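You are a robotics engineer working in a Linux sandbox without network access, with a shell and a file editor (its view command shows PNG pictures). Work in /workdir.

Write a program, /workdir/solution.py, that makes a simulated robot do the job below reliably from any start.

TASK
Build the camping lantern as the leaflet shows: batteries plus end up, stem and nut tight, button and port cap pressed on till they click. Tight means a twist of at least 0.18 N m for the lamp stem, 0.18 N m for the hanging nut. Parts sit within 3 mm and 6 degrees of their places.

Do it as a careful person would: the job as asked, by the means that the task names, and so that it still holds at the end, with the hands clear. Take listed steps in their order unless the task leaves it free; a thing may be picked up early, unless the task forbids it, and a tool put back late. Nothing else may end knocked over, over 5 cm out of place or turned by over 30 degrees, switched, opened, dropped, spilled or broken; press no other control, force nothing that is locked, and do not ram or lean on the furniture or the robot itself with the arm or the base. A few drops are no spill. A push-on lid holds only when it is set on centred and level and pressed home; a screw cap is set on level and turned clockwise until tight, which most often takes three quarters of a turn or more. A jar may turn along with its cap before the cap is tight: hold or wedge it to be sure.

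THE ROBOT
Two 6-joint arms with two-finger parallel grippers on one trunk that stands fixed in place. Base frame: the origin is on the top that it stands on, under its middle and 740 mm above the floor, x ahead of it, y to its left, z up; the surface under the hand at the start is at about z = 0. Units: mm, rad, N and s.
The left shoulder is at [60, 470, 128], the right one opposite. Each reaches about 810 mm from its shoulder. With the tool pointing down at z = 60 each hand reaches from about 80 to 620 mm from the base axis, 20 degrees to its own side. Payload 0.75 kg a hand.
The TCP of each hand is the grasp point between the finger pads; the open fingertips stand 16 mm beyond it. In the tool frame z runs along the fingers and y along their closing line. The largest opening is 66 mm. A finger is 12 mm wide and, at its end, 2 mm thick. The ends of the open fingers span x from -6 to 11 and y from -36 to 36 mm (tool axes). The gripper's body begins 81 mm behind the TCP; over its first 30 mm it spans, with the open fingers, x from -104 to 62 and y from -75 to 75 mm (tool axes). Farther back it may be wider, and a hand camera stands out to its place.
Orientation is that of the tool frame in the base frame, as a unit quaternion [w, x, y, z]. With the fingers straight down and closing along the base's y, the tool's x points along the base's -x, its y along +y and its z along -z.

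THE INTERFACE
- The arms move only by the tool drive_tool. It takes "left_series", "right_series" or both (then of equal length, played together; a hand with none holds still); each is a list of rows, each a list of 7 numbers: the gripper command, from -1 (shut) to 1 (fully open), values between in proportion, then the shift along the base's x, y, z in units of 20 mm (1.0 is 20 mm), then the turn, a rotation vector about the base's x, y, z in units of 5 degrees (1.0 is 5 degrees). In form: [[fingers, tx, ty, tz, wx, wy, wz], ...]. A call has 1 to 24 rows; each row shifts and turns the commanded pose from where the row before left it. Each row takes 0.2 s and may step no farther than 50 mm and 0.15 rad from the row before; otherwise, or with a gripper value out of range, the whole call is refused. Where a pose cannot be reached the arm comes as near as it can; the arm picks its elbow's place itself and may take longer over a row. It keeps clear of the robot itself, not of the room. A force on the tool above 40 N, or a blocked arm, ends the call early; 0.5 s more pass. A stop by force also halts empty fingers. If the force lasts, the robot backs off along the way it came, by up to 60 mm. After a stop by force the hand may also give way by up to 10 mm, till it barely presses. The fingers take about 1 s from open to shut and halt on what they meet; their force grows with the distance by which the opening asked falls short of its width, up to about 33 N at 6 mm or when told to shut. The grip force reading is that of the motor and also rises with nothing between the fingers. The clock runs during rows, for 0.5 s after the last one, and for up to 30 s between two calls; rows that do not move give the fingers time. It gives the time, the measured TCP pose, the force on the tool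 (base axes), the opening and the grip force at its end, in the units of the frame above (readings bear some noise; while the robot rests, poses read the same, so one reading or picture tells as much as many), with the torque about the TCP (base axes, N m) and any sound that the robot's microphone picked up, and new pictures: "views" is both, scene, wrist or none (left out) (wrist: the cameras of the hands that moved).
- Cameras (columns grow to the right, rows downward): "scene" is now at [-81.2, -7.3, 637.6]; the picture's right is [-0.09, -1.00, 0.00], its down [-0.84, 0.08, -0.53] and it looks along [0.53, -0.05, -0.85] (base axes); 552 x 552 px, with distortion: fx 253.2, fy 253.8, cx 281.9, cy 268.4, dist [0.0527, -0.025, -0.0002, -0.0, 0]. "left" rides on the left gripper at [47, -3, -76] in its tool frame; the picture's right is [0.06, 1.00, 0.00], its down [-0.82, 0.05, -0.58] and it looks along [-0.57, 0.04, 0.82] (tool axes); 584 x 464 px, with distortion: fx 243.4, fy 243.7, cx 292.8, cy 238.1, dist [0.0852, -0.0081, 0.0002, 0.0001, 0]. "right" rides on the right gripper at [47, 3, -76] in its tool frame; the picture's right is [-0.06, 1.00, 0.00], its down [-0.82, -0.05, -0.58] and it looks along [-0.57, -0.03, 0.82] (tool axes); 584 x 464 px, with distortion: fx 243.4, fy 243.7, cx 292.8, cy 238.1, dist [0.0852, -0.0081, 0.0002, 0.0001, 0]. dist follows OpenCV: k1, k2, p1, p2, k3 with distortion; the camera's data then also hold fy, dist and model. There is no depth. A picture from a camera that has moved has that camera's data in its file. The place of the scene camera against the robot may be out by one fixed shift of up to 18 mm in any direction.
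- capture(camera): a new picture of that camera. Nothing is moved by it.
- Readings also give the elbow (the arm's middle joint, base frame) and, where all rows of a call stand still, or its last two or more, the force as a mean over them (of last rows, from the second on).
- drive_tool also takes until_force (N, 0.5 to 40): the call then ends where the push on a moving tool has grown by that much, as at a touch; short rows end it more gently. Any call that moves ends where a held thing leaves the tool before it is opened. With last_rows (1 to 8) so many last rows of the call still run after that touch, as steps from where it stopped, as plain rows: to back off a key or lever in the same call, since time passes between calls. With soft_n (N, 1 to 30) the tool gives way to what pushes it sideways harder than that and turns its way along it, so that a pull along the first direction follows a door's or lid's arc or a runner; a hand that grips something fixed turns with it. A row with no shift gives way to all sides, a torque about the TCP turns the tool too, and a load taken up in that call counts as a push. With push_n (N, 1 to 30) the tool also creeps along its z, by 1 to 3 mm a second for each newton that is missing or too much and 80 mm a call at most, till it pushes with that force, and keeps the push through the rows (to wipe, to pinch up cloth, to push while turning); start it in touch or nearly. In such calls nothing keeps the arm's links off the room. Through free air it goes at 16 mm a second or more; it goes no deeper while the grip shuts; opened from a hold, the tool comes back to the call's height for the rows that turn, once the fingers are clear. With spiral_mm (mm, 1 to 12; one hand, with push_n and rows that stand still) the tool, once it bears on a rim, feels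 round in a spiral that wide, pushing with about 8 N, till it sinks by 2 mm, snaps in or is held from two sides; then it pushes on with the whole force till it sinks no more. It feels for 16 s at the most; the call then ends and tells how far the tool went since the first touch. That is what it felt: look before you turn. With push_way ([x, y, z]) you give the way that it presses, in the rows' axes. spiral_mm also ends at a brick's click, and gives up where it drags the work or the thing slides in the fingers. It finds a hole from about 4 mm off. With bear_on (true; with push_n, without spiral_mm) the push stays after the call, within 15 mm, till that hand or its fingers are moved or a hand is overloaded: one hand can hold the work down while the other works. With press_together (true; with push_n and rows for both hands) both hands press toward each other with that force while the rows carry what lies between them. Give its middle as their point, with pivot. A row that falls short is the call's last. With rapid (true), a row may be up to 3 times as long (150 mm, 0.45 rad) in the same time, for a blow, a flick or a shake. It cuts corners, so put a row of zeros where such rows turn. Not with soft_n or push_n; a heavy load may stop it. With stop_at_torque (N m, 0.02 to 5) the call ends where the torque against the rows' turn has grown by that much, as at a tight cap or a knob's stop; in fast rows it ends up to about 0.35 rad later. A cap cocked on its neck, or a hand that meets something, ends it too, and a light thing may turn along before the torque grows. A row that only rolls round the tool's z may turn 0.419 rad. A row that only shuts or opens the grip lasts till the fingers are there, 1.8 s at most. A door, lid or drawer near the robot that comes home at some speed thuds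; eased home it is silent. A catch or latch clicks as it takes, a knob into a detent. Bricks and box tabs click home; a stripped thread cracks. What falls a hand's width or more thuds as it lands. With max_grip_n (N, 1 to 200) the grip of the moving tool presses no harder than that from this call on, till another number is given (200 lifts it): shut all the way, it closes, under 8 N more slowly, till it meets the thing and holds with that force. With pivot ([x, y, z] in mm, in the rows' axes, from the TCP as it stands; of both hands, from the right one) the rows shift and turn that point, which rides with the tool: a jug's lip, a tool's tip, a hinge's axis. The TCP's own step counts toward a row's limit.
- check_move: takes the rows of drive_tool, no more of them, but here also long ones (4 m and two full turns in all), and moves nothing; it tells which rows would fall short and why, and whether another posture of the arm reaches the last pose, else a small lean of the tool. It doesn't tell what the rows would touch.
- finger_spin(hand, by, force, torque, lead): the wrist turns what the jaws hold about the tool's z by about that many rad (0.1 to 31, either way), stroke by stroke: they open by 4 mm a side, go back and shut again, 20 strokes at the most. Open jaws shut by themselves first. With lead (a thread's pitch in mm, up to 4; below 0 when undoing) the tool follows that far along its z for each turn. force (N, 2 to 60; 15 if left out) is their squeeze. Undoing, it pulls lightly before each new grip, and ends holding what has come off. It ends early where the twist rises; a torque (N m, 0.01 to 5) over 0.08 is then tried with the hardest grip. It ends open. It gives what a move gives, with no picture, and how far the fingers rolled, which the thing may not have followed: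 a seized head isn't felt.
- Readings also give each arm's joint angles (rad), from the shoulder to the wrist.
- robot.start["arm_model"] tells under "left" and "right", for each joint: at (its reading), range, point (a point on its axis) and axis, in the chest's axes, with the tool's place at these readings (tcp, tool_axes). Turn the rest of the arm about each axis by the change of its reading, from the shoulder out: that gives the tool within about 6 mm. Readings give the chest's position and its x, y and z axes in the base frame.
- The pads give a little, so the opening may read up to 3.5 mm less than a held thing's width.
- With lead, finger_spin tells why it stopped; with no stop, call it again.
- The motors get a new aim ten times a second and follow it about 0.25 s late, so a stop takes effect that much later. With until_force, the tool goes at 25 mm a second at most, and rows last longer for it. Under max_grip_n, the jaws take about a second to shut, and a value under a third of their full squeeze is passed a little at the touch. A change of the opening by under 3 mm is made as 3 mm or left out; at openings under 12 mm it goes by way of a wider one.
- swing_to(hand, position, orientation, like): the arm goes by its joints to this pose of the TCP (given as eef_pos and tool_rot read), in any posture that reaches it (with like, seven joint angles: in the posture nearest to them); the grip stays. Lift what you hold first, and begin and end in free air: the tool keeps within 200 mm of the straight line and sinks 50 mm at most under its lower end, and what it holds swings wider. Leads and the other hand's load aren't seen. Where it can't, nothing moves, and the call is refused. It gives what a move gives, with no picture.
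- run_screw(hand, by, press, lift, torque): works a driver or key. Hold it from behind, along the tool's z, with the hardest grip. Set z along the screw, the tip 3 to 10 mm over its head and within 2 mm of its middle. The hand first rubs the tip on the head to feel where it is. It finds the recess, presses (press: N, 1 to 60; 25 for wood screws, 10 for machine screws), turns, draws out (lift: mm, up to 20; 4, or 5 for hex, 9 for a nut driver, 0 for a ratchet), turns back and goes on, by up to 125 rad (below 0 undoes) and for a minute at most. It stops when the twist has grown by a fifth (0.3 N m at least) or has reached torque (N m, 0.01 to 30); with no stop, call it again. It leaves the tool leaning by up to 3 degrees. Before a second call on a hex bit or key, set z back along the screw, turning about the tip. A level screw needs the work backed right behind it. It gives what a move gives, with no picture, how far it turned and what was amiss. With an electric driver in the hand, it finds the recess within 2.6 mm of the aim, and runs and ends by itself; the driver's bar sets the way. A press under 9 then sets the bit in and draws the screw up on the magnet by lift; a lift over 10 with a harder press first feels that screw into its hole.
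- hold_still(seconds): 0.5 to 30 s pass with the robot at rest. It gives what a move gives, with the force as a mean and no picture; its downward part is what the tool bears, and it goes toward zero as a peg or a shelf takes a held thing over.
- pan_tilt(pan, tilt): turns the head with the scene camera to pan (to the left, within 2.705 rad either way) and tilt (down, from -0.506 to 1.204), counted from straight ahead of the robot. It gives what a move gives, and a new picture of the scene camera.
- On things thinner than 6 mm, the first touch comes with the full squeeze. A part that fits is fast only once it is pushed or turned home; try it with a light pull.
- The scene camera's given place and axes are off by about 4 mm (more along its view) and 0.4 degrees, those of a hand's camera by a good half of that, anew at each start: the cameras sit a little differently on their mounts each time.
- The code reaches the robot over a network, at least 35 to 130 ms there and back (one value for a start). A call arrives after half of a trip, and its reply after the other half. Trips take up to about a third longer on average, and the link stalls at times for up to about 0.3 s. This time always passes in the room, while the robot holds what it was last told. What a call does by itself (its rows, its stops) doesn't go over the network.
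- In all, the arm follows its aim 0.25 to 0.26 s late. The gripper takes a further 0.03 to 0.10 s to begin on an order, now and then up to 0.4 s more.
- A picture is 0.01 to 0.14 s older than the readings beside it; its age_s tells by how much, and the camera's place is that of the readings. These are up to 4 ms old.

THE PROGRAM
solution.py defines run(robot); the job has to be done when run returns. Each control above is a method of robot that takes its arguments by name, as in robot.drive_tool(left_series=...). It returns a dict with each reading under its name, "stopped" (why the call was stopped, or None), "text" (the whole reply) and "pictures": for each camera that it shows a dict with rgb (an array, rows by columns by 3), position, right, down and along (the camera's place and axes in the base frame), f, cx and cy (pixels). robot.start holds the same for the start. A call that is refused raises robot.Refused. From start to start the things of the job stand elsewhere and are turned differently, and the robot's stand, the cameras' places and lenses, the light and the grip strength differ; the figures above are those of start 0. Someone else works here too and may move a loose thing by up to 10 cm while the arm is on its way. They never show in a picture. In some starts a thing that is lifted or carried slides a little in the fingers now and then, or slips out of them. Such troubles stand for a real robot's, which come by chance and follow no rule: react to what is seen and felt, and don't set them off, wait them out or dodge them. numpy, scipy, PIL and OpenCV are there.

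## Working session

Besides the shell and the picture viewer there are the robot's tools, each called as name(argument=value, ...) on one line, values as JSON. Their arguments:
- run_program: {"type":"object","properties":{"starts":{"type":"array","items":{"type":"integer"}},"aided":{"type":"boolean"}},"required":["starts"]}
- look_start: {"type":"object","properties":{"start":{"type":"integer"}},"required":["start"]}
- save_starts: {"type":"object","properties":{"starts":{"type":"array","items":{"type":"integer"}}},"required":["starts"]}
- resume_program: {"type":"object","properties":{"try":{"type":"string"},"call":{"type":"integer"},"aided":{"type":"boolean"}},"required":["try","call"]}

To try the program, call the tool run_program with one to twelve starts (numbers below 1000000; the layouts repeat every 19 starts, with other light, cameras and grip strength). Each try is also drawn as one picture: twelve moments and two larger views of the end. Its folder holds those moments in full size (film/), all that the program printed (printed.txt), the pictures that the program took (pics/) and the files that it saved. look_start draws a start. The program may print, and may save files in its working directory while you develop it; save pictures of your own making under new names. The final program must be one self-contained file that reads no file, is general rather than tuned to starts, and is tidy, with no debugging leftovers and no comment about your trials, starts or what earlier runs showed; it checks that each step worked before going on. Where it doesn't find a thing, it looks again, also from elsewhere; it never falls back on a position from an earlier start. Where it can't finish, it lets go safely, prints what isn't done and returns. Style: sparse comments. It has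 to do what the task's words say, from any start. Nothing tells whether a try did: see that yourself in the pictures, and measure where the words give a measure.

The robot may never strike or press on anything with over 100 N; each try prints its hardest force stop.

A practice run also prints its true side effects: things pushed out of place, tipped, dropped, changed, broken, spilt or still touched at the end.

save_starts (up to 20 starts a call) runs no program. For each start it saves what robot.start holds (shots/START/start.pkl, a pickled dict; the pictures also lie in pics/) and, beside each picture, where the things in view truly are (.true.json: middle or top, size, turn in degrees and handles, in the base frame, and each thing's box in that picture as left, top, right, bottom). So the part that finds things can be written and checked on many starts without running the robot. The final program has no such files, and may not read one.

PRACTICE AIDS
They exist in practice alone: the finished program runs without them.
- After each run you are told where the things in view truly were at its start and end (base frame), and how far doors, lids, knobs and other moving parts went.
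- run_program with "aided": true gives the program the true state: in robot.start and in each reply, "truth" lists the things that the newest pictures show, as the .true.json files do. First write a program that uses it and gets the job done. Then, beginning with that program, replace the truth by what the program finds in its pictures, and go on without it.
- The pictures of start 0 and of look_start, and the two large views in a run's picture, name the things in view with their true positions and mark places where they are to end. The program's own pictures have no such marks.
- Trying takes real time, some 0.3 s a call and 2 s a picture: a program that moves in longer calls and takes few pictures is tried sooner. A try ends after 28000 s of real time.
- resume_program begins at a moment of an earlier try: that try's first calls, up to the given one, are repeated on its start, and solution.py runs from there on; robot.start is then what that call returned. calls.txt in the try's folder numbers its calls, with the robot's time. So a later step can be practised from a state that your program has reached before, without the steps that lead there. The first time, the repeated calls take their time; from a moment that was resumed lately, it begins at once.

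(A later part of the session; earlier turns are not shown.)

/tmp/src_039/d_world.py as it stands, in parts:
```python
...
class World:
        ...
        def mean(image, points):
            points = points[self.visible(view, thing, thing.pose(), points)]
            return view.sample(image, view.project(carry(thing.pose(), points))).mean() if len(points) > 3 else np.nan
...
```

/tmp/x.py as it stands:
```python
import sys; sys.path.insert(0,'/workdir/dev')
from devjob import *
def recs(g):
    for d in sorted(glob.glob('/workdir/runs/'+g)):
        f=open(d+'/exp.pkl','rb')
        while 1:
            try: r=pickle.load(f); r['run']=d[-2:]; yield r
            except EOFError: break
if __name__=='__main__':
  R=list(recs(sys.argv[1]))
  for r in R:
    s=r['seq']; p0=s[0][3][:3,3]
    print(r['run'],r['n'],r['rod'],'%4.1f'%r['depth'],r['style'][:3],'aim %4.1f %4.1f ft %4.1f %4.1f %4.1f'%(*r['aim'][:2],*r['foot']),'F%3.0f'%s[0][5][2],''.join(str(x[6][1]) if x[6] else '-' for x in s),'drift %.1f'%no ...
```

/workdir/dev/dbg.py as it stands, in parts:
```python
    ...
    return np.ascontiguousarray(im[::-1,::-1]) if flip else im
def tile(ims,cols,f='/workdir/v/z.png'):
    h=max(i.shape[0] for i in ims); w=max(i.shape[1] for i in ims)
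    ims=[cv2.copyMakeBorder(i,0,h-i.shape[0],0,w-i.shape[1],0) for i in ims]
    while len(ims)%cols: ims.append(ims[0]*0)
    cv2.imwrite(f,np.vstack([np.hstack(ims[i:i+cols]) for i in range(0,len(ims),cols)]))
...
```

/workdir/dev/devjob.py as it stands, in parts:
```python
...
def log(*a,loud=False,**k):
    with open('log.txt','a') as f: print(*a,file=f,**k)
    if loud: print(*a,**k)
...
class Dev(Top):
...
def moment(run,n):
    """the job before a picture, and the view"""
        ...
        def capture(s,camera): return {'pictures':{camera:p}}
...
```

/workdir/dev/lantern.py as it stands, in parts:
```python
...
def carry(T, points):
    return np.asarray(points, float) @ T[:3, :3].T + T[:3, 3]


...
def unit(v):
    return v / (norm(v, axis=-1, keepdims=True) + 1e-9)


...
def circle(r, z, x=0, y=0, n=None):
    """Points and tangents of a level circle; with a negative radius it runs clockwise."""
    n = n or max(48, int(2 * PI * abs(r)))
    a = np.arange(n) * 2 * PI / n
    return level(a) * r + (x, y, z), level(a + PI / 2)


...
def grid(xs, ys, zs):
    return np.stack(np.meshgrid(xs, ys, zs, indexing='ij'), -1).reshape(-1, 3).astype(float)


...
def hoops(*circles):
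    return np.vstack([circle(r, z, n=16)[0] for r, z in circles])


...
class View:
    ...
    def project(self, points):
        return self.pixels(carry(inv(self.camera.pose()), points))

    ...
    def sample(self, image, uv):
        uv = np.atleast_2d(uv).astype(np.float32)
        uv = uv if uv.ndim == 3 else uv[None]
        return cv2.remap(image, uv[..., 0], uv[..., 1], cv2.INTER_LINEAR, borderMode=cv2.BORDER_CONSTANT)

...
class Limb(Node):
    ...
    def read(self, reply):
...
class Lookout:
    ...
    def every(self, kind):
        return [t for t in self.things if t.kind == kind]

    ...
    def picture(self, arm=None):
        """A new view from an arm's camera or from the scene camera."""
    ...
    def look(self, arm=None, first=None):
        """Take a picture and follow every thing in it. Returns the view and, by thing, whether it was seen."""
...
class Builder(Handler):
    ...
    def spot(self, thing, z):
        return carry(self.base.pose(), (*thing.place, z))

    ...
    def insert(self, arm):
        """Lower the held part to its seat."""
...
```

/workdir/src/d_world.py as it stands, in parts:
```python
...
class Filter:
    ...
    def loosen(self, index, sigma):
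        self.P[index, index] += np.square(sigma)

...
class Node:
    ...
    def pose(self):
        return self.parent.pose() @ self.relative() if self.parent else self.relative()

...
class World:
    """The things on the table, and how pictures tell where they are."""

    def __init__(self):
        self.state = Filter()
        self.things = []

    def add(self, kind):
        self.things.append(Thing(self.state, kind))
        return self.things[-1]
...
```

```bash
cd /workdir/dev; cat dbg.py | head -60; cat > /tmp/x3.py <<'E'
import sys; sys.path.insert(0,'/tmp')
from x import *
R=list(recs('042*')); ims=[]
for r in R[::4][:30]:
    n=r['seq'][-2][1]+1; j,arm=moment('042_start'+r['run'],n); rod=j.every('rod')[r['rod']]; v=j.picture(arm)
    c=v.project(j.spot(rod,180)[None])[0]; rgb=j.robot.capture(arm.name)['pictures'][arm.name]['rgb']
    x0,y0=int(c[0])-55,int(c[1])-65; im=cv2.resize(rgb[y0:y0+110,x0:x0+110],None,fx=2,fy=2,interpolation=cv2.INTER_CUBIC).copy()
    cv2.circle(im,tuple(((c-(x0,y0)+.5)*2).astype(int)),2,(255,0,0),-1); cv2.putText(im,'%s %d t%d'%(r['run'],n,r['seq'][-1][6][1]),(2,12),0,.4,(255,255,0)); ims.append(im)
cv2.imwrite('/workdir/v/z.png',np.vstack([np.hstack(ims[i:i+6]) for i in range(0,30,6)])[...,::-1])
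E
python /tmp/x3.py
```

```text
import sys,glob,pickle,json
from lantern import *
np.set_printoptions(suppress=True,linewidth=220,precision=2,legacy='1.25')
def loadlog(run): return pickle.load(open(glob.glob(f'/workdir/runs/{run}*')[0]+'/log.pkl','rb'))
def overlay(world,view,z=2,things=None,flip=True,mask=True):
    im=np.clip(view.rgb[...,::-1],0,255).astype(np.uint8).copy()
    if mask: im[np.isfinite(view.range)]=(im[np.isfinite(view.range)]*.7+(50,0,0)).astype(np.uint8)
    im=cv2.resize(im,None,fx=z,fy=z,interpolation=cv2.INTER_CUBIC)
    for t in (things or world.things):
        if t.known:
            p,_=world.outline(view,t,t.pose())
            for u in view.project(carry(t.pose(),p)): cv2.circle(im,tuple(np.round(((u+.5)*z-.5)*8).astype(int)),6,(255,0,255),-1,cv2.LINE_AA,3)
    return np.ascontiguousarray(im[::-1,::-1]) if flip else im
def tile(ims,cols,f='/workdir/v/z.png'):
    h=max(i.shape[0] for i in ims); w=max(i.shape[1] for i in ims)
    ims=[cv2.copyMakeBorder(i,0,h-i.shape[0],0,w-i.shape[1],0) for i in ims]
    while len(ims)%cols: ims.append(ims[0]*0)
    cv2.imwrite(f,np.vstack([np.hstack(ims[i:i+cols]) for i in range(0,len(ims),cols)]))
def zoom(world,view,t,size=440,pad=1.15,dots=True):
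    uv=view.project(carry(t.pose(),t.shape.cloud)); c=(uv.max(0)+uv.min(0))/2; h=(uv.max(0)-uv.min(0)).max()/2*pad+3; z=size/2/h
    s=1 if view.camera.parent is None else -1
    M=np.array([[s*z,0,size/2-s*z*c[0]],[0,s*z,size/2-s*z*c[1]]])
    im=cv2.warpAffine((255*(np.clip(view.rgb[...,::-1],0,255)/255)**.8).astype(np.uint8),M,(size,size),flags=cv2.INTER_CUBIC)
    if dots:
        p,_=world.outline(view,t,t.pose())
        for u in view.project(carry(t.pose(),p))@M[:,:2].T+M[:,2]: cv2.circle(im,tuple(np.round(u*8).astype(int)),8,(255,0,255),-1,cv2.LINE_AA,3)
    return im
def plot(panels,f='/workdir/v/z.png',w=1200,h=190):
    out=[]; cols=[(200,0,0),(0,0,220),(0,150,0),(0,0,0),(200,0,200),(0,160,200)]
    for ys in panels:
        im=np.full((h,w,3),255,np.uint8); lo=min(np.min(y) for y in ys); hi=max(np.max(y) for y in ys)+1e-6; n=max(len(y) for y in ys)
        st=10**np.floor(np.log10((hi-lo)/1.5)); 
        for g in np.arange(np.ceil(lo/st),hi/st)*st:
            v=int(h-8-(g-lo)/(hi-lo)*(h-16)); cv2.line(im,(40,v),(w,v),(225,225,225)); cv2.putText(im,'%g'%round(g,3),(0,v+3),0,.35,(0,0,0))
        for y,c in zip(ys,cols):
            p=np.c_[45+np.arange(len(y))*(w-50)/n,h-8-(np.array(y)-lo)/(hi-lo)*(h-16)].astype(np.int32); cv2.polylines(im,[p],False,c,1,cv2.LINE_AA)
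            for q in p: cv2.circle(im,tuple(map(int,q)),2,c,-1)
        im[-1]=0; out.append(im)
    cv2.imwrite(f,np.vstack(out))
def scatter(sets,lim,size=400):
    im=np.full((size,size,3),255,np.uint8); cols=[(200,0,0),(0,0,220),(0,150,0)]
    for g in np.arange(-4,4.1,.25):
        u=int(size/2+g/lim*size/2); c=(0,0,0) if g==0 else (190,)*3 if g%1==0 else (232,)*3; cv2.line(im,(u,0),(u,size),c); cv2.line(im,(0,u),(size,u),c)
    cv2.line(im,(0,size),(size,0),(150,)*3)
    for (x,y),c in zip(sets,cols):
        for a,b in zip(x,y): cv2.circle(im,(int(size/2+a/lim*size/2),int(size/2-b/lim*size/2)),2,c,-1)
    return im
```

View /workdir/v/z.png

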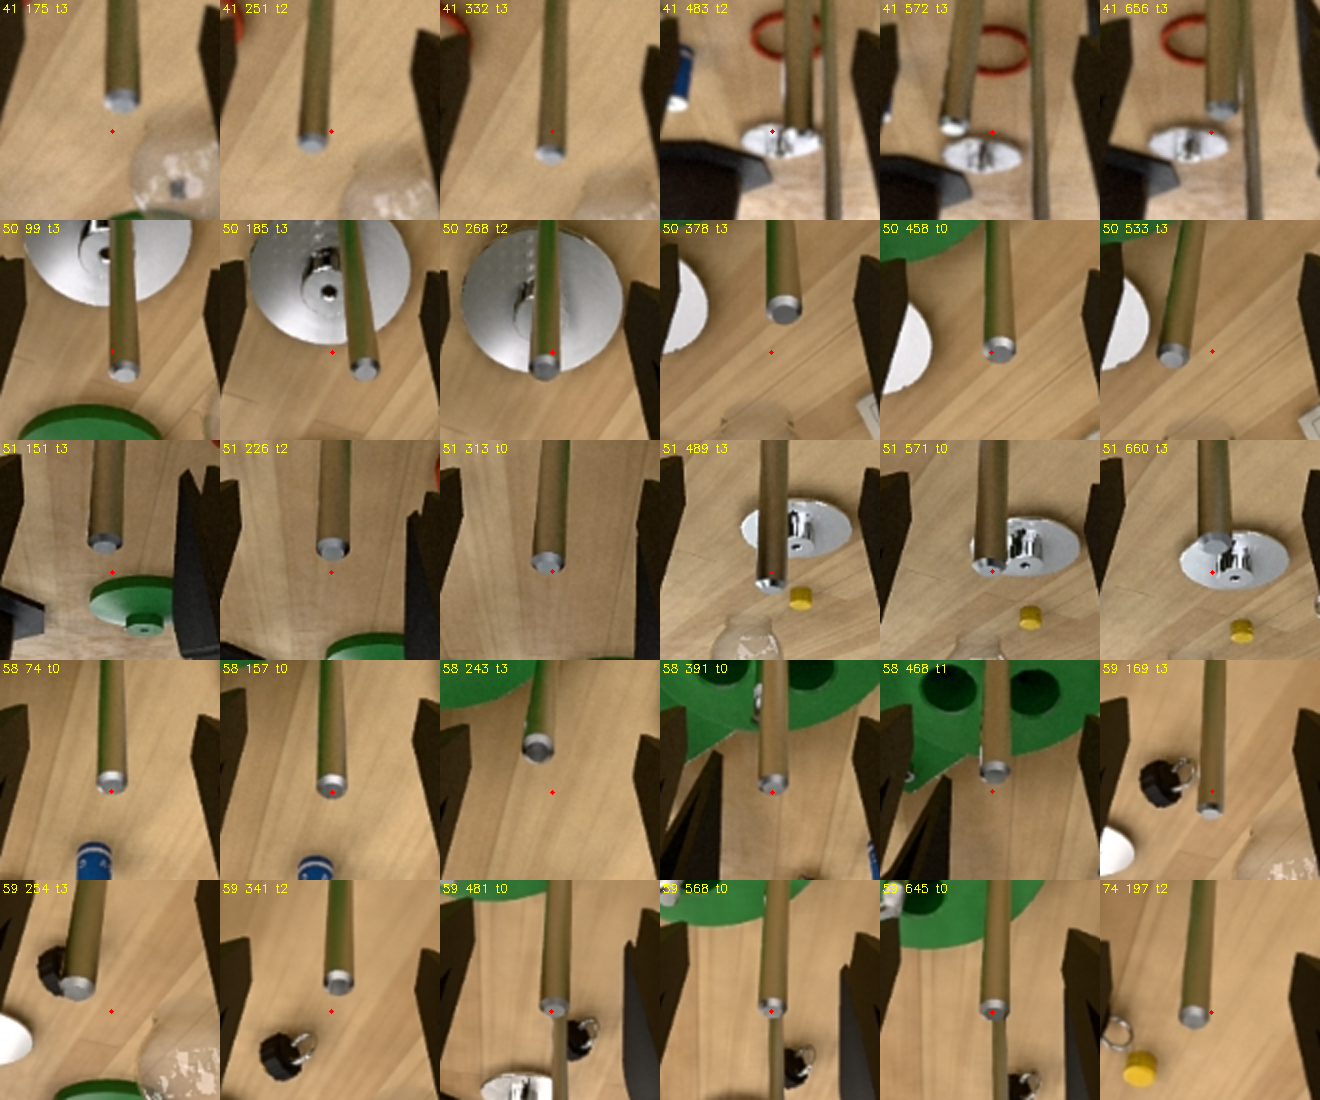

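```bash
cd /workdir/dev; cat > /tmp/x4.py <<'E'
import sys; sys.path.insert(0,'/tmp')
from x import *
def rod_top(view, tops, foot):
    axes = unit(tops - foot)
    side = 2.95 * unit(np.cross(axes, tops - view.camera.at))
    ring, tangents = circle(2.95, -1.2, n=16)
    def sharpness(points, tangents):
        uv = view.project(points); d = unit(view.project(points + 0.1 * tangents) - uv)
        gu, gv = (view.sample(s, uv) for s in view.slope)
        across, along = gu * d[...,1:] - gv * d[...,:1], gu * d[...,:1] + gv * d[...,1:]
        sharp = np.maximum(norm(across,axis=2) - norm(along,axis=2), 0)
        return (sharp / (sharp + 5)).mean(0)
    a = sharpness(np.array([tops + s * side - h * axes for s in (-1, 1) for h in range(3, 36, 4)]), axes)
    b = sharpness(tops + ring[:, None], tangents[:, None])
    g = view.sample(view.colour['grey'], view.project(tops + hoops((2.3,-.5),(1,0))[:, None])).mean(0)
    return a,b,g
def detect(j,view,rod):
    offs=grid(np.arange(-11,11.1,.4),np.arange(-11,11.1,.4),[0]); offs=offs[norm(offs,axis=1)<11]
    a,b,g=rod_top(view,j.spot(rod,180)+offs,j.spot(rod,30)); s=a+b+.5*g; i=s.argmax(); far=norm(offs-offs[i],axis=1)>2.5
    return offs[i],a[i],b[i],g[i],s[i],s[far].max()
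if __name__=='__main__':
  out=[]
  for r in recs('042*'):
    n=r['seq'][-2][1]+1; j,arm=moment('042_start'+r['run'],n); rod=j.every('rod')[r['rod']]; rod.found=False
    j.world.state.loosen(j.base.index,JOSTLE); v,seen=j.look(arm,j.base)
    o,*sc=detect(j,v,rod); t=r['seq'][-1][6]
    out.append((t[1],r['run'],r['rod'],n,'%5.1f %5.1f |%4.1f|'%(*o[:2],norm(o)),'%.2f %.2f %.2f  %.2f %.2f'%tuple(sc)))
  for o in sorted(out): print(*o)
E
python /tmp/x4.py | pr -2 -t -w 140
```

```text
0 41 0 194   1.0   0.2 | 1.0| 0.82 0.64 0.93  1.93 1.55		      2 59 0 298   6.6	-0.6 | 6.6| 0.84 0.69 0.92  1.98 1.42
0 41 0 211   1.0  -0.6 | 1.2| 0.82 0.66 0.92  1.93 1.52		      2 59 0 341  -1.0	 6.6 | 6.7| 0.84 0.83 0.83  2.09 1.52
0 41 0 230   0.6   0.2 | 0.6| 0.83 0.63 0.95  1.93 1.58		      2 59 1 461   5.8	 3.0 | 6.5| 0.76 0.67 0.86  1.87 1.38
0 41 0 272   1.0  -0.2 | 1.0| 0.83 0.67 0.92  1.96 1.54		      2 59 1 585   3.4	 4.6 | 5.7| 0.70 0.73 0.83  1.85 1.35
0 41 0 371   0.6   0.6 | 0.8| 0.82 0.74 0.93  2.03 1.41		      2 74 0 176   3.8	 4.6 | 6.0| 0.85 0.76 0.86  2.04 1.48
0 41 1 724   0.6  -0.6 | 0.8| 0.56 0.62 0.90  1.64 1.14		      2 74 0 197  -2.6	-3.0 | 4.0| 0.82 0.77 0.81  2.00 1.43
0 50 0 120   1.0   1.0 | 1.4| 0.83 0.77 0.91  2.06 1.49		      2 74 0 249   5.4	-0.6 | 5.4| 0.84 0.75 0.90  2.03 1.46
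0 50 0 138   1.0   1.4 | 1.7| 0.81 0.81 0.95  2.09 1.47		      2 74 0 322   1.8	-4.2 | 4.6| 0.82 0.77 0.87  2.03 1.52
0 50 0 226   1.4   0.2 | 1.4| 0.79 0.80 0.99  2.08 1.48		      2 74 0 341  -4.6	-2.2 | 5.1| 0.81 0.82 0.74  2.00 1.52
0 50 0 248   1.0   0.6 | 1.2| 0.75 0.85 0.99  2.08 1.46		      3 41 0 175  -1.4	 8.6 | 8.7| 0.83 0.65 0.95  1.95 1.39
0 50 0 308   1.4   1.0 | 1.7| 0.70 0.69 0.99  1.89 1.39		      3 41 0 288   6.2	 7.0 | 9.4| 0.81 0.71 0.92  1.98 1.37
0 50 1 458   1.0   1.0 | 1.4| 0.77 0.70 0.97  1.96 1.47		      3 41 0 311  -6.6	 5.4 | 8.5| 0.80 0.80 0.86  2.03 1.45
0 50 1 514   1.0   1.0 | 1.4| 0.79 0.72 0.94  1.99 1.43		      3 41 0 332   2.6	-7.4 | 7.8| 0.82 0.67 0.95  1.96 1.54
0 50 1 576   1.0   1.4 | 1.7| 0.79 0.75 0.92  2.00 1.36		      3 41 0 350  -6.2	 6.6 | 9.1| 0.80 0.78 0.92  2.04 1.20
0 50 1 593   1.4   1.0 | 1.7| 0.80 0.78 0.83  2.00 1.45		      3 41 0 390   3.4	-7.0 | 7.8| 0.83 0.68 0.93  1.98 1.52
0 51 0 210   0.2   1.4 | 1.4| 0.83 0.70 0.87  1.96 1.53		      3 41 1 505  -0.2	-8.2 | 8.2| 0.60 0.50 1.00  1.60 1.34
0 51 0 270  -0.6   0.6 | 0.8| 0.82 0.71 0.88  1.98 1.51		      3 41 1 526   9.4	 0.2 | 9.4| 0.56 0.58 0.99  1.63 1.31
0 51 0 313  -0.6   1.0 | 1.2| 0.83 0.73 0.85  1.98 1.43		      3 41 1 550  -6.6	-2.2 | 7.0| 0.66 0.61 0.89  1.71 1.42
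0 51 0 333  -0.2   0.6 | 0.6| 0.80 0.76 0.83  1.98 1.40		      3 41 1 572  -7.4	 0.2 | 7.4| 0.69 0.51 0.91  1.65 1.36
0 51 0 356  -0.6   0.6 | 0.8| 0.83 0.71 0.84  1.96 1.43		      3 41 1 613   1.0	 9.0 | 9.1| 0.54 0.70 0.77  1.63 0.97
0 51 1 549  -0.2  -0.6 | 0.6| 0.85 0.67 0.94  2.00 1.53		      3 41 1 634  -5.4	-4.6 | 7.1| 0.58 0.65 0.97  1.71 1.30
0 51 1 571  -0.2  -1.0 | 1.0| 0.86 0.68 0.98  2.03 1.60		      3 41 1 656   1.8	 7.4 | 7.6| 0.48 0.58 0.90  1.51 1.20
0 51 1 592   0.2  -1.0 | 1.0| 0.85 0.63 0.94  1.96 1.46		      3 50 0 99	  4.2  -5.0 | 6.5| 0.78 0.71 0.98  1.98 1.52
0 58 0 74  -0.2	  1.0 | 1.0| 0.83 0.79 0.90  2.07 1.56		      3 50 0 160  -6.6	-1.4 | 6.7| 0.76 0.75 0.85  1.94 1.52
0 58 0 95   0.2	  1.0 | 1.0| 0.84 0.80 0.83  2.06 1.54		      3 50 0 185   7.8	-2.6 | 8.2| 0.83 0.77 0.84  2.02 1.48
0 58 0 157  -0.2   1.0 | 1.0| 0.83 0.78 0.83  2.02 1.59		      3 50 0 207   3.4	-7.4 | 8.1| 0.80 0.79 0.82  2.00 1.52
0 58 0 198  -0.2   1.0 | 1.0| 0.83 0.78 0.88  2.05 1.51		      3 50 1 378  -3.0	 8.2 | 8.7| 0.80 0.82 0.81  2.03 1.06
0 58 0 285  -0.2   1.0 | 1.0| 0.78 0.81 0.75  1.97 1.35		      3 50 1 397   0.2	 9.0 | 9.0| 0.79 0.71 0.96  1.99 1.38
0 58 1 391  -0.2   1.0 | 1.0| 0.69 0.65 0.92  1.81 1.07		      3 50 1 416   7.8	-3.4 | 8.5| 0.81 0.76 0.80  1.97 1.44
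0 59 0 276   1.4   0.6 | 1.5| 0.80 0.79 0.87  2.02 1.47		      3 50 1 439   3.0	-5.8 | 6.5| 0.81 0.71 0.91  1.98 1.46
0 59 0 320   1.0   0.6 | 1.2| 0.85 0.79 0.85  2.06 1.48		      3 50 1 477   3.4	-7.0 | 7.8| 0.78 0.77 0.84  1.97 1.32
0 59 1 438   1.0   0.2 | 1.0| 0.82 0.73 0.79  1.95 1.37		      3 50 1 533  -4.2	-5.4 | 6.8| 0.78 0.74 0.85  1.95 1.31
0 59 1 481   0.6   0.6 | 0.8| 0.85 0.69 0.81  1.94 1.43		      3 50 1 553  -6.2	-0.2 | 6.2| 0.78 0.71 0.97  1.98 1.40
0 59 1 497   0.2   0.2 | 0.3| 0.82 0.73 0.80  1.95 1.38		      3 51 0 151  -2.2	 8.6 | 8.9| 0.82 0.72 0.74  1.91 1.18
0 59 1 544   0.6  -0.6 | 0.8| 0.79 0.72 0.81  1.92 1.38		      3 51 0 171   1.0	10.2 |10.2| 0.80 0.78 0.78  1.97 1.02
0 59 1 568   0.2   0.2 | 0.3| 0.77 0.74 0.88  1.95 1.41		      3 51 0 246  -0.2	 9.4 | 9.4| 0.81 0.78 0.74  1.96 0.99
0 59 1 603   0.2  -0.2 | 0.3| 0.82 0.78 0.78  1.99 1.54		      3 51 0 290   3.8	 8.6 | 9.4| 0.84 0.76 0.88  2.03 1.09
0 59 1 624   0.2  -0.2 | 0.3| 0.83 0.77 0.77  1.99 1.48		      3 51 0 374  -5.0	-4.6 | 6.8| 0.82 0.75 0.77  1.96 1.50
0 59 1 645   0.2  -0.2 | 0.3| 0.81 0.73 0.83  1.95 1.47		      3 51 1 489   4.6	-6.6 | 8.0| 0.85 0.70 0.94  2.02 1.53
0 74 0 215   1.4   0.6 | 1.5| 0.83 0.78 0.80  2.01 1.40		      3 51 1 507  -5.8	 4.6 | 7.4| 0.81 0.50 0.97  1.79 1.55
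0 74 0 270   1.4   0.6 | 1.5| 0.84 0.79 0.88  2.07 1.53		      3 51 1 636  -7.8	 3.4 | 8.5| 0.79 0.68 0.98  1.96 1.45
0 74 0 285   1.0   0.6 | 1.2| 0.83 0.80 0.89  2.07 1.52		      3 51 1 660  -3.8	 6.6 | 7.6| 0.81 0.57 1.00  1.88 1.58
0 74 0 301   0.6   0.6 | 0.8| 0.82 0.77 0.91  2.05 1.49		      3 51 1 681  -7.0	 5.4 | 8.8| 0.80 0.72 0.97  2.01 1.52
1 58 1 451  -1.8  -3.0 | 3.5| 0.68 0.70 0.84  1.80 1.25		      3 58 0 116  -4.6	-5.8 | 7.4| 0.82 0.76 0.75  1.95 1.42
1 58 1 468  -0.2   4.6 | 4.6| 0.80 0.65 0.86  1.88 1.42		      3 58 0 174   3.8	 7.4 | 8.3| 0.81 0.83 0.73  2.01 1.46
2 41 0 251  -2.2  -5.0 | 5.5| 0.82 0.61 0.93  1.89 1.48		      3 58 0 221   2.6	 8.6 | 9.0| 0.79 0.82 0.78  1.99 1.31
2 41 1 483   4.6  -4.6 | 6.5| 0.63 0.55 1.00  1.68 1.46		      3 58 0 243  -5.4	 7.0 | 8.8| 0.66 0.79 0.80  1.85 0.86
2 41 1 592   3.0  -5.0 | 5.8| 0.56 0.57 0.87  1.57 1.21		      3 58 0 301   7.4	-3.8 | 8.3| 0.81 0.80 0.79  2.00 1.42
2 50 0 268   1.0  -5.0 | 5.1| 0.79 0.76 0.77  1.94 1.51		      3 58 1 409   0.2	 9.0 | 9.0| 0.81 0.76 0.75  1.94 1.05
2 50 0 289  -2.6  -1.4 | 3.0| 0.76 0.84 0.99  2.09 1.40		      3 58 1 508   4.6	-6.2 | 7.7| 0.71 0.69 0.77  1.78 1.35
2 50 0 327  -0.6   6.2 | 6.2| 0.56 0.57 0.94  1.60 1.37		      3 59 0 169   2.6	-7.8 | 8.2| 0.80 0.71 0.77  1.90 1.43
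2 50 1 495   5.4   1.4 | 5.6| 0.81 0.71 0.92  1.97 1.51		      3 59 0 205   3.0	 7.4 | 8.0| 0.85 0.73 0.89  2.02 1.49
2 51 0 190  -2.6  -3.8 | 4.6| 0.82 0.69 0.84  1.93 1.53		      3 59 0 223  -7.0	 0.6 | 7.0| 0.83 0.71 0.93  2.01 1.51
2 51 0 226  -0.2   5.4 | 5.4| 0.80 0.75 0.82  1.97 1.40		      3 59 0 254  -7.0	 3.4 | 7.8| 0.80 0.68 0.97  1.97 1.42
2 51 1 526  -0.2  -6.6 | 6.6| 0.85 0.63 0.94  1.95 1.61		      3 59 0 363  -2.2	-7.0 | 7.3| 0.82 0.67 0.89  1.94 1.37
2 51 1 613  -2.6   3.4 | 4.3| 0.79 0.59 1.00  1.88 1.65		      3 59 1 520  -6.2	-4.2 | 7.5| 0.76 0.73 0.82  1.90 1.41
2 51 1 724  -3.0   3.4 | 4.5| 0.83 0.64 1.00  1.97 1.61		      3 59 1 664   2.6	-8.2 | 8.6| 0.80 0.73 0.78  1.92 1.37
2 58 0 137  -0.2  -3.8 | 3.8| 0.83 0.76 0.89  2.03 1.38		      3 74 0 157  -1.8	-6.6 | 6.8| 0.82 0.69 0.72  1.87 1.41
2 58 0 265   1.8  -4.2 | 4.6| 0.82 0.80 0.78  2.00 1.43		      3 74 0 231   2.2	 8.6 | 8.9| 0.81 0.77 0.93  2.05 1.18
2 58 1 429   3.0   5.0 | 5.8| 0.73 0.80 0.76  1.91 1.42		      3 74 0 364  -4.6	-6.2 | 7.7| 0.82 0.80 0.73  1.99 1.52
2 58 1 488   1.0   6.6 | 6.7| 0.84 0.58 0.81  1.82 1.64		      4 41 1 676  -5.4	 7.0 | 8.8| 0.66 0.57 0.85  1.65 1.37
2 59 0 147   6.2  -0.6 | 6.2| 0.83 0.71 0.83  1.95 1.51		      4 41 1 697  -1.4	-8.2 | 8.3| 0.60 0.69 0.95  1.77 1.13
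2 59 0 189  -2.2  -3.4 | 4.0| 0.73 0.64 0.88  1.81 1.33		      4 51 1 701  -7.0	 6.6 | 9.6| 0.77 0.80 0.96  2.05 1.50
```

```bash
cd /workdir/dev; cat /tmp/t7.py | head -20; cat > /tmp/x5.py <<'E'
import sys; sys.path.insert(0,'/tmp')
from x4 import *
import re
ims=[];out=[]
for d in sorted(glob.glob('/workdir/runs/04[012]_*')):
    run=d.split('/')[-1]; t=open(d+'/log.txt').read()
    for m in re.finditer(r'(\d+) pick \w rod (-?\d+) (-?\d+) w',t):
        j,arm=moment(run,int(m[1])); rod=arm.load; v=j.picture(arm); T=rod.pose()
        s=np.arange(135,166,.5); a,b,g=rod_top(v,carry(T,s[:,None]*Z),T[:3,3]); sc=b+.5*g; i=sc.argmax()
        pts=carry(T,np.arange(150,156)[:,None]*Z); br=min(v.sample(v.feature[...,0],v.project(pts+k*arm.pose()[:3,1])).mean() for k in (-1.7,1.7))
        out.append((s[i],'%s %s p%s s%.1f %.2f %.2f | %.2f br%.0f'%(run[9:],m[1],m[3],s[i],b[i],g[i],sc[i]-sc[abs(s-s[i])>5].max(),br)))
for o in sorted(out): print(o[1])
E
python /tmp/x5.py | pr -3 -t -w 150
```

```text
import sys; sys.path.insert(0,'/workdir/dev')
from devjob import *
import re
out=[]
for d in sorted(glob.glob('/workdir/runs/04*')+glob.glob('/workdir/runs/039*')):
    run=d.split('/')[-1]
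    for n in re.findall(r'(\d+) pick \w rod \S+ \S+ w',open(d+'/log.txt').read()):
        j,arm=moment(run,int(n)); v,_=j.look(arm,arm.load); rod=arm.load
        P=carry(rod.pose(),Z*np.arange(175,132,-.5)[:,None])[:,None]+np.arange(-5,5.1,.5)[:,None]*arm.pose()[:3,1]
        out.append((run,int(n),v.sample(v.rgb,v.project(P)),v.sample(v.feature,v.project(P))))
pickle.dump(out,open('/tmp/strips.pkl','wb')); print(len(out))
ims=[cv2.resize(o[2][...,::-1].astype(np.uint8),None,fx=2,fy=2) for o in out]
tile(ims,30)
110 1326 p-10 s135.5 0.34 0.94 | 0.15 br3	  45 1022 p0 s160.5 0.69 0.22 | 0.41 br9	    43 870 p10 s161.0 0.66 0.85 | 0.84 br15
35 939 p10 s143.0 0.43 0.57 | 0.30 br102	  45 831 p10 s160.5 0.49 0.76 | 0.64 br13	    47 1020 p10 s161.0 0.73 0.76 | 0.85 br8
72 998 p10 s143.0 0.43 0.63 | 0.28 br105	  45 963 p10 s160.5 0.71 0.83 | 0.88 br12	    47 765 p10 s161.0 0.64 0.98 | 0.84 br10
50 875 p10 s155.5 0.37 0.69 | 0.31 br19		  47 856 p10 s160.5 0.62 0.92 | 0.82 br9	    47 907 p10 s161.0 0.63 0.90 | 0.82 br11
110 1153 p-20 s159.5 0.51 0.13 | 0.29 br25	  48 951 p0 s160.5 0.79 0.72 | 0.73 br11	    48 751 p10 s161.0 0.72 0.98 | 0.99 br10
110 922 p0 s160.0 0.58 0.18 | 0.26 br20		  50 59 p10 s160.5 0.65 0.80 | 0.80 br4		    48 841 p0 s161.0 0.63 0.82 | 0.64 br11
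40 858 p10 s160.0 0.60 0.85 | 0.75 br8		  50 752 p10 s160.5 0.63 0.87 | 0.81 br8	    50 350 p10 s161.0 0.54 0.78 | 0.70 br4
43 808 p10 s160.0 0.58 0.81 | 0.53 br13		  50 817 p10 s160.5 0.62 0.79 | 0.78 br5	    51 797 p10 s161.0 0.63 0.77 | 0.76 br8
43 978 p10 s160.0 0.58 0.77 | 0.73 br16		  51 1047 p10 s160.5 0.67 0.76 | 0.75 br8	    51 988 p10 s161.0 0.55 0.83 | 0.75 br10
45 904 p0 s160.0 0.62 0.27 | 0.35 br16		  58 356 p20 s160.5 0.41 0.89 | 0.65 br8	    56 744 p10 s161.0 0.68 0.82 | 0.87 br9
51 925 p10 s160.0 0.52 0.95 | 0.71 br10		  65 819 p10 s160.5 0.67 0.87 | 0.85 br10	    56 840 p10 s161.0 0.60 0.70 | 0.68 br9
58 785 p10 s160.0 0.64 0.85 | 0.69 br10		  65 872 p0 s160.5 0.67 0.70 | 0.56 br12	    56 896 p10 s161.0 0.65 0.72 | 0.76 br7
58 896 p10 s160.0 0.57 0.87 | 0.75 br10		  65 984 p20 s160.5 0.35 0.70 | 0.47 br10	    56 955 p10 s161.0 0.73 0.81 | 0.84 br6
59 963 p10 s160.0 0.74 0.77 | 0.78 br8		  72 847 p10 s160.5 0.64 0.90 | 0.83 br10	    58 1022 p20 s161.0 0.53 0.80 | 0.62 br6
109 1039 p0 s160.5 0.57 0.23 | 0.27 br12	  72 938 p10 s160.5 0.62 0.83 | 0.77 br8	    58 40 p10 s161.0 0.54 0.70 | 0.65 br12
109 1180 p10 s160.5 0.65 0.91 | 0.86 br6	  74 1007 p10 s160.5 0.48 0.79 | 0.63 br15	    58 838 p10 s161.0 0.58 0.73 | 0.70 br10
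109 952 p0 s160.5 0.64 0.21 | 0.35 br14		  74 809 p20 s160.5 0.40 0.82 | 0.56 br11	    59 1021 p20 s161.0 0.52 0.84 | 0.65 br7
110 1012 p10 s160.5 0.68 0.88 | 0.85 br4	  74 892 p10 s160.5 0.48 0.75 | 0.61 br8	    59 402 p20 s161.0 0.43 0.77 | 0.64 br9
23 739 p20 s160.5 0.47 0.84 | 0.66 br8		  108 865 p0 s161.0 0.49 0.45 | 0.36 br11	    59 822 p20 s161.0 0.40 0.88 | 0.67 br8
35 792 p10 s160.5 0.55 0.66 | 0.61 br10		  109 893 p10 s161.0 0.56 0.76 | 0.73 br9	    59 889 p10 s161.0 0.70 0.86 | 0.91 br10
37 778 p0 s160.5 0.59 0.36 | 0.32 br15		  110 1073 p0 s161.0 0.69 0.42 | 0.45 br9	    65 1045 p20 s161.0 0.47 0.68 | 0.54 br5
37 852 p0 s160.5 0.58 0.35 | 0.37 br21		  23 1025 p20 s161.0 0.61 0.79 | 0.74 br4	    74 1092 p20 s161.0 0.59 0.80 | 0.73 br8
37 976 p0 s160.5 0.57 0.39 | 0.38 br16		  23 799 p10 s161.0 0.63 0.86 | 0.81 br9	    74 131 p20 s161.0 0.48 0.87 | 0.70 br11
38 914 p10 s160.5 0.53 0.74 | 0.66 br13		  23 916 p10 s161.0 0.61 0.89 | 0.78 br10	    38 831 p10 s161.5 0.54 0.81 | 0.72 br6
38 985 p10 s160.5 0.63 0.76 | 0.77 br12		  35 729 p10 s161.0 0.60 0.79 | 0.75 br11	    41 446 p30 s161.5 0.57 0.91 | 0.77 br10
41 1012 p10 s160.5 0.57 0.83 | 0.72 br10	  35 847 p10 s161.0 0.56 0.73 | 0.67 br10	    48 1007 p0 s161.5 0.61 0.23 | 0.43 br10
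41 1078 p10 s160.5 0.65 0.89 | 0.82 br10	  37 1053 p10 s161.0 0.64 0.76 | 0.75 br9	    50 942 p10 s161.5 0.74 0.75 | 0.84 br4
41 138 p20 s160.5 0.44 0.84 | 0.65 br12		  38 1054 p10 s161.0 0.66 0.92 | 0.83 br4	    51 453 p30 s161.5 0.41 0.84 | 0.61 br5
41 823 p10 s160.5 0.64 0.86 | 0.82 br10		  40 752 p20 s161.0 0.38 0.90 | 0.61 br7	    51 113 p30 s162.0 0.31 1.00 | 0.59 br2
41 935 p10 s160.5 0.68 0.86 | 0.86 br11		  40 807 p10 s161.0 0.58 0.68 | 0.69 br6	    72 1575 p30 s162.0 0.58 0.62 | 0.67 br4
43 925 p10 s160.5 0.56 0.78 | 0.72 br16		  40 912 p20 s161.0 0.66 0.96 | 0.91 br4	    59 116 p20 s163.0 0.39 1.00 | 0.66 br10
```

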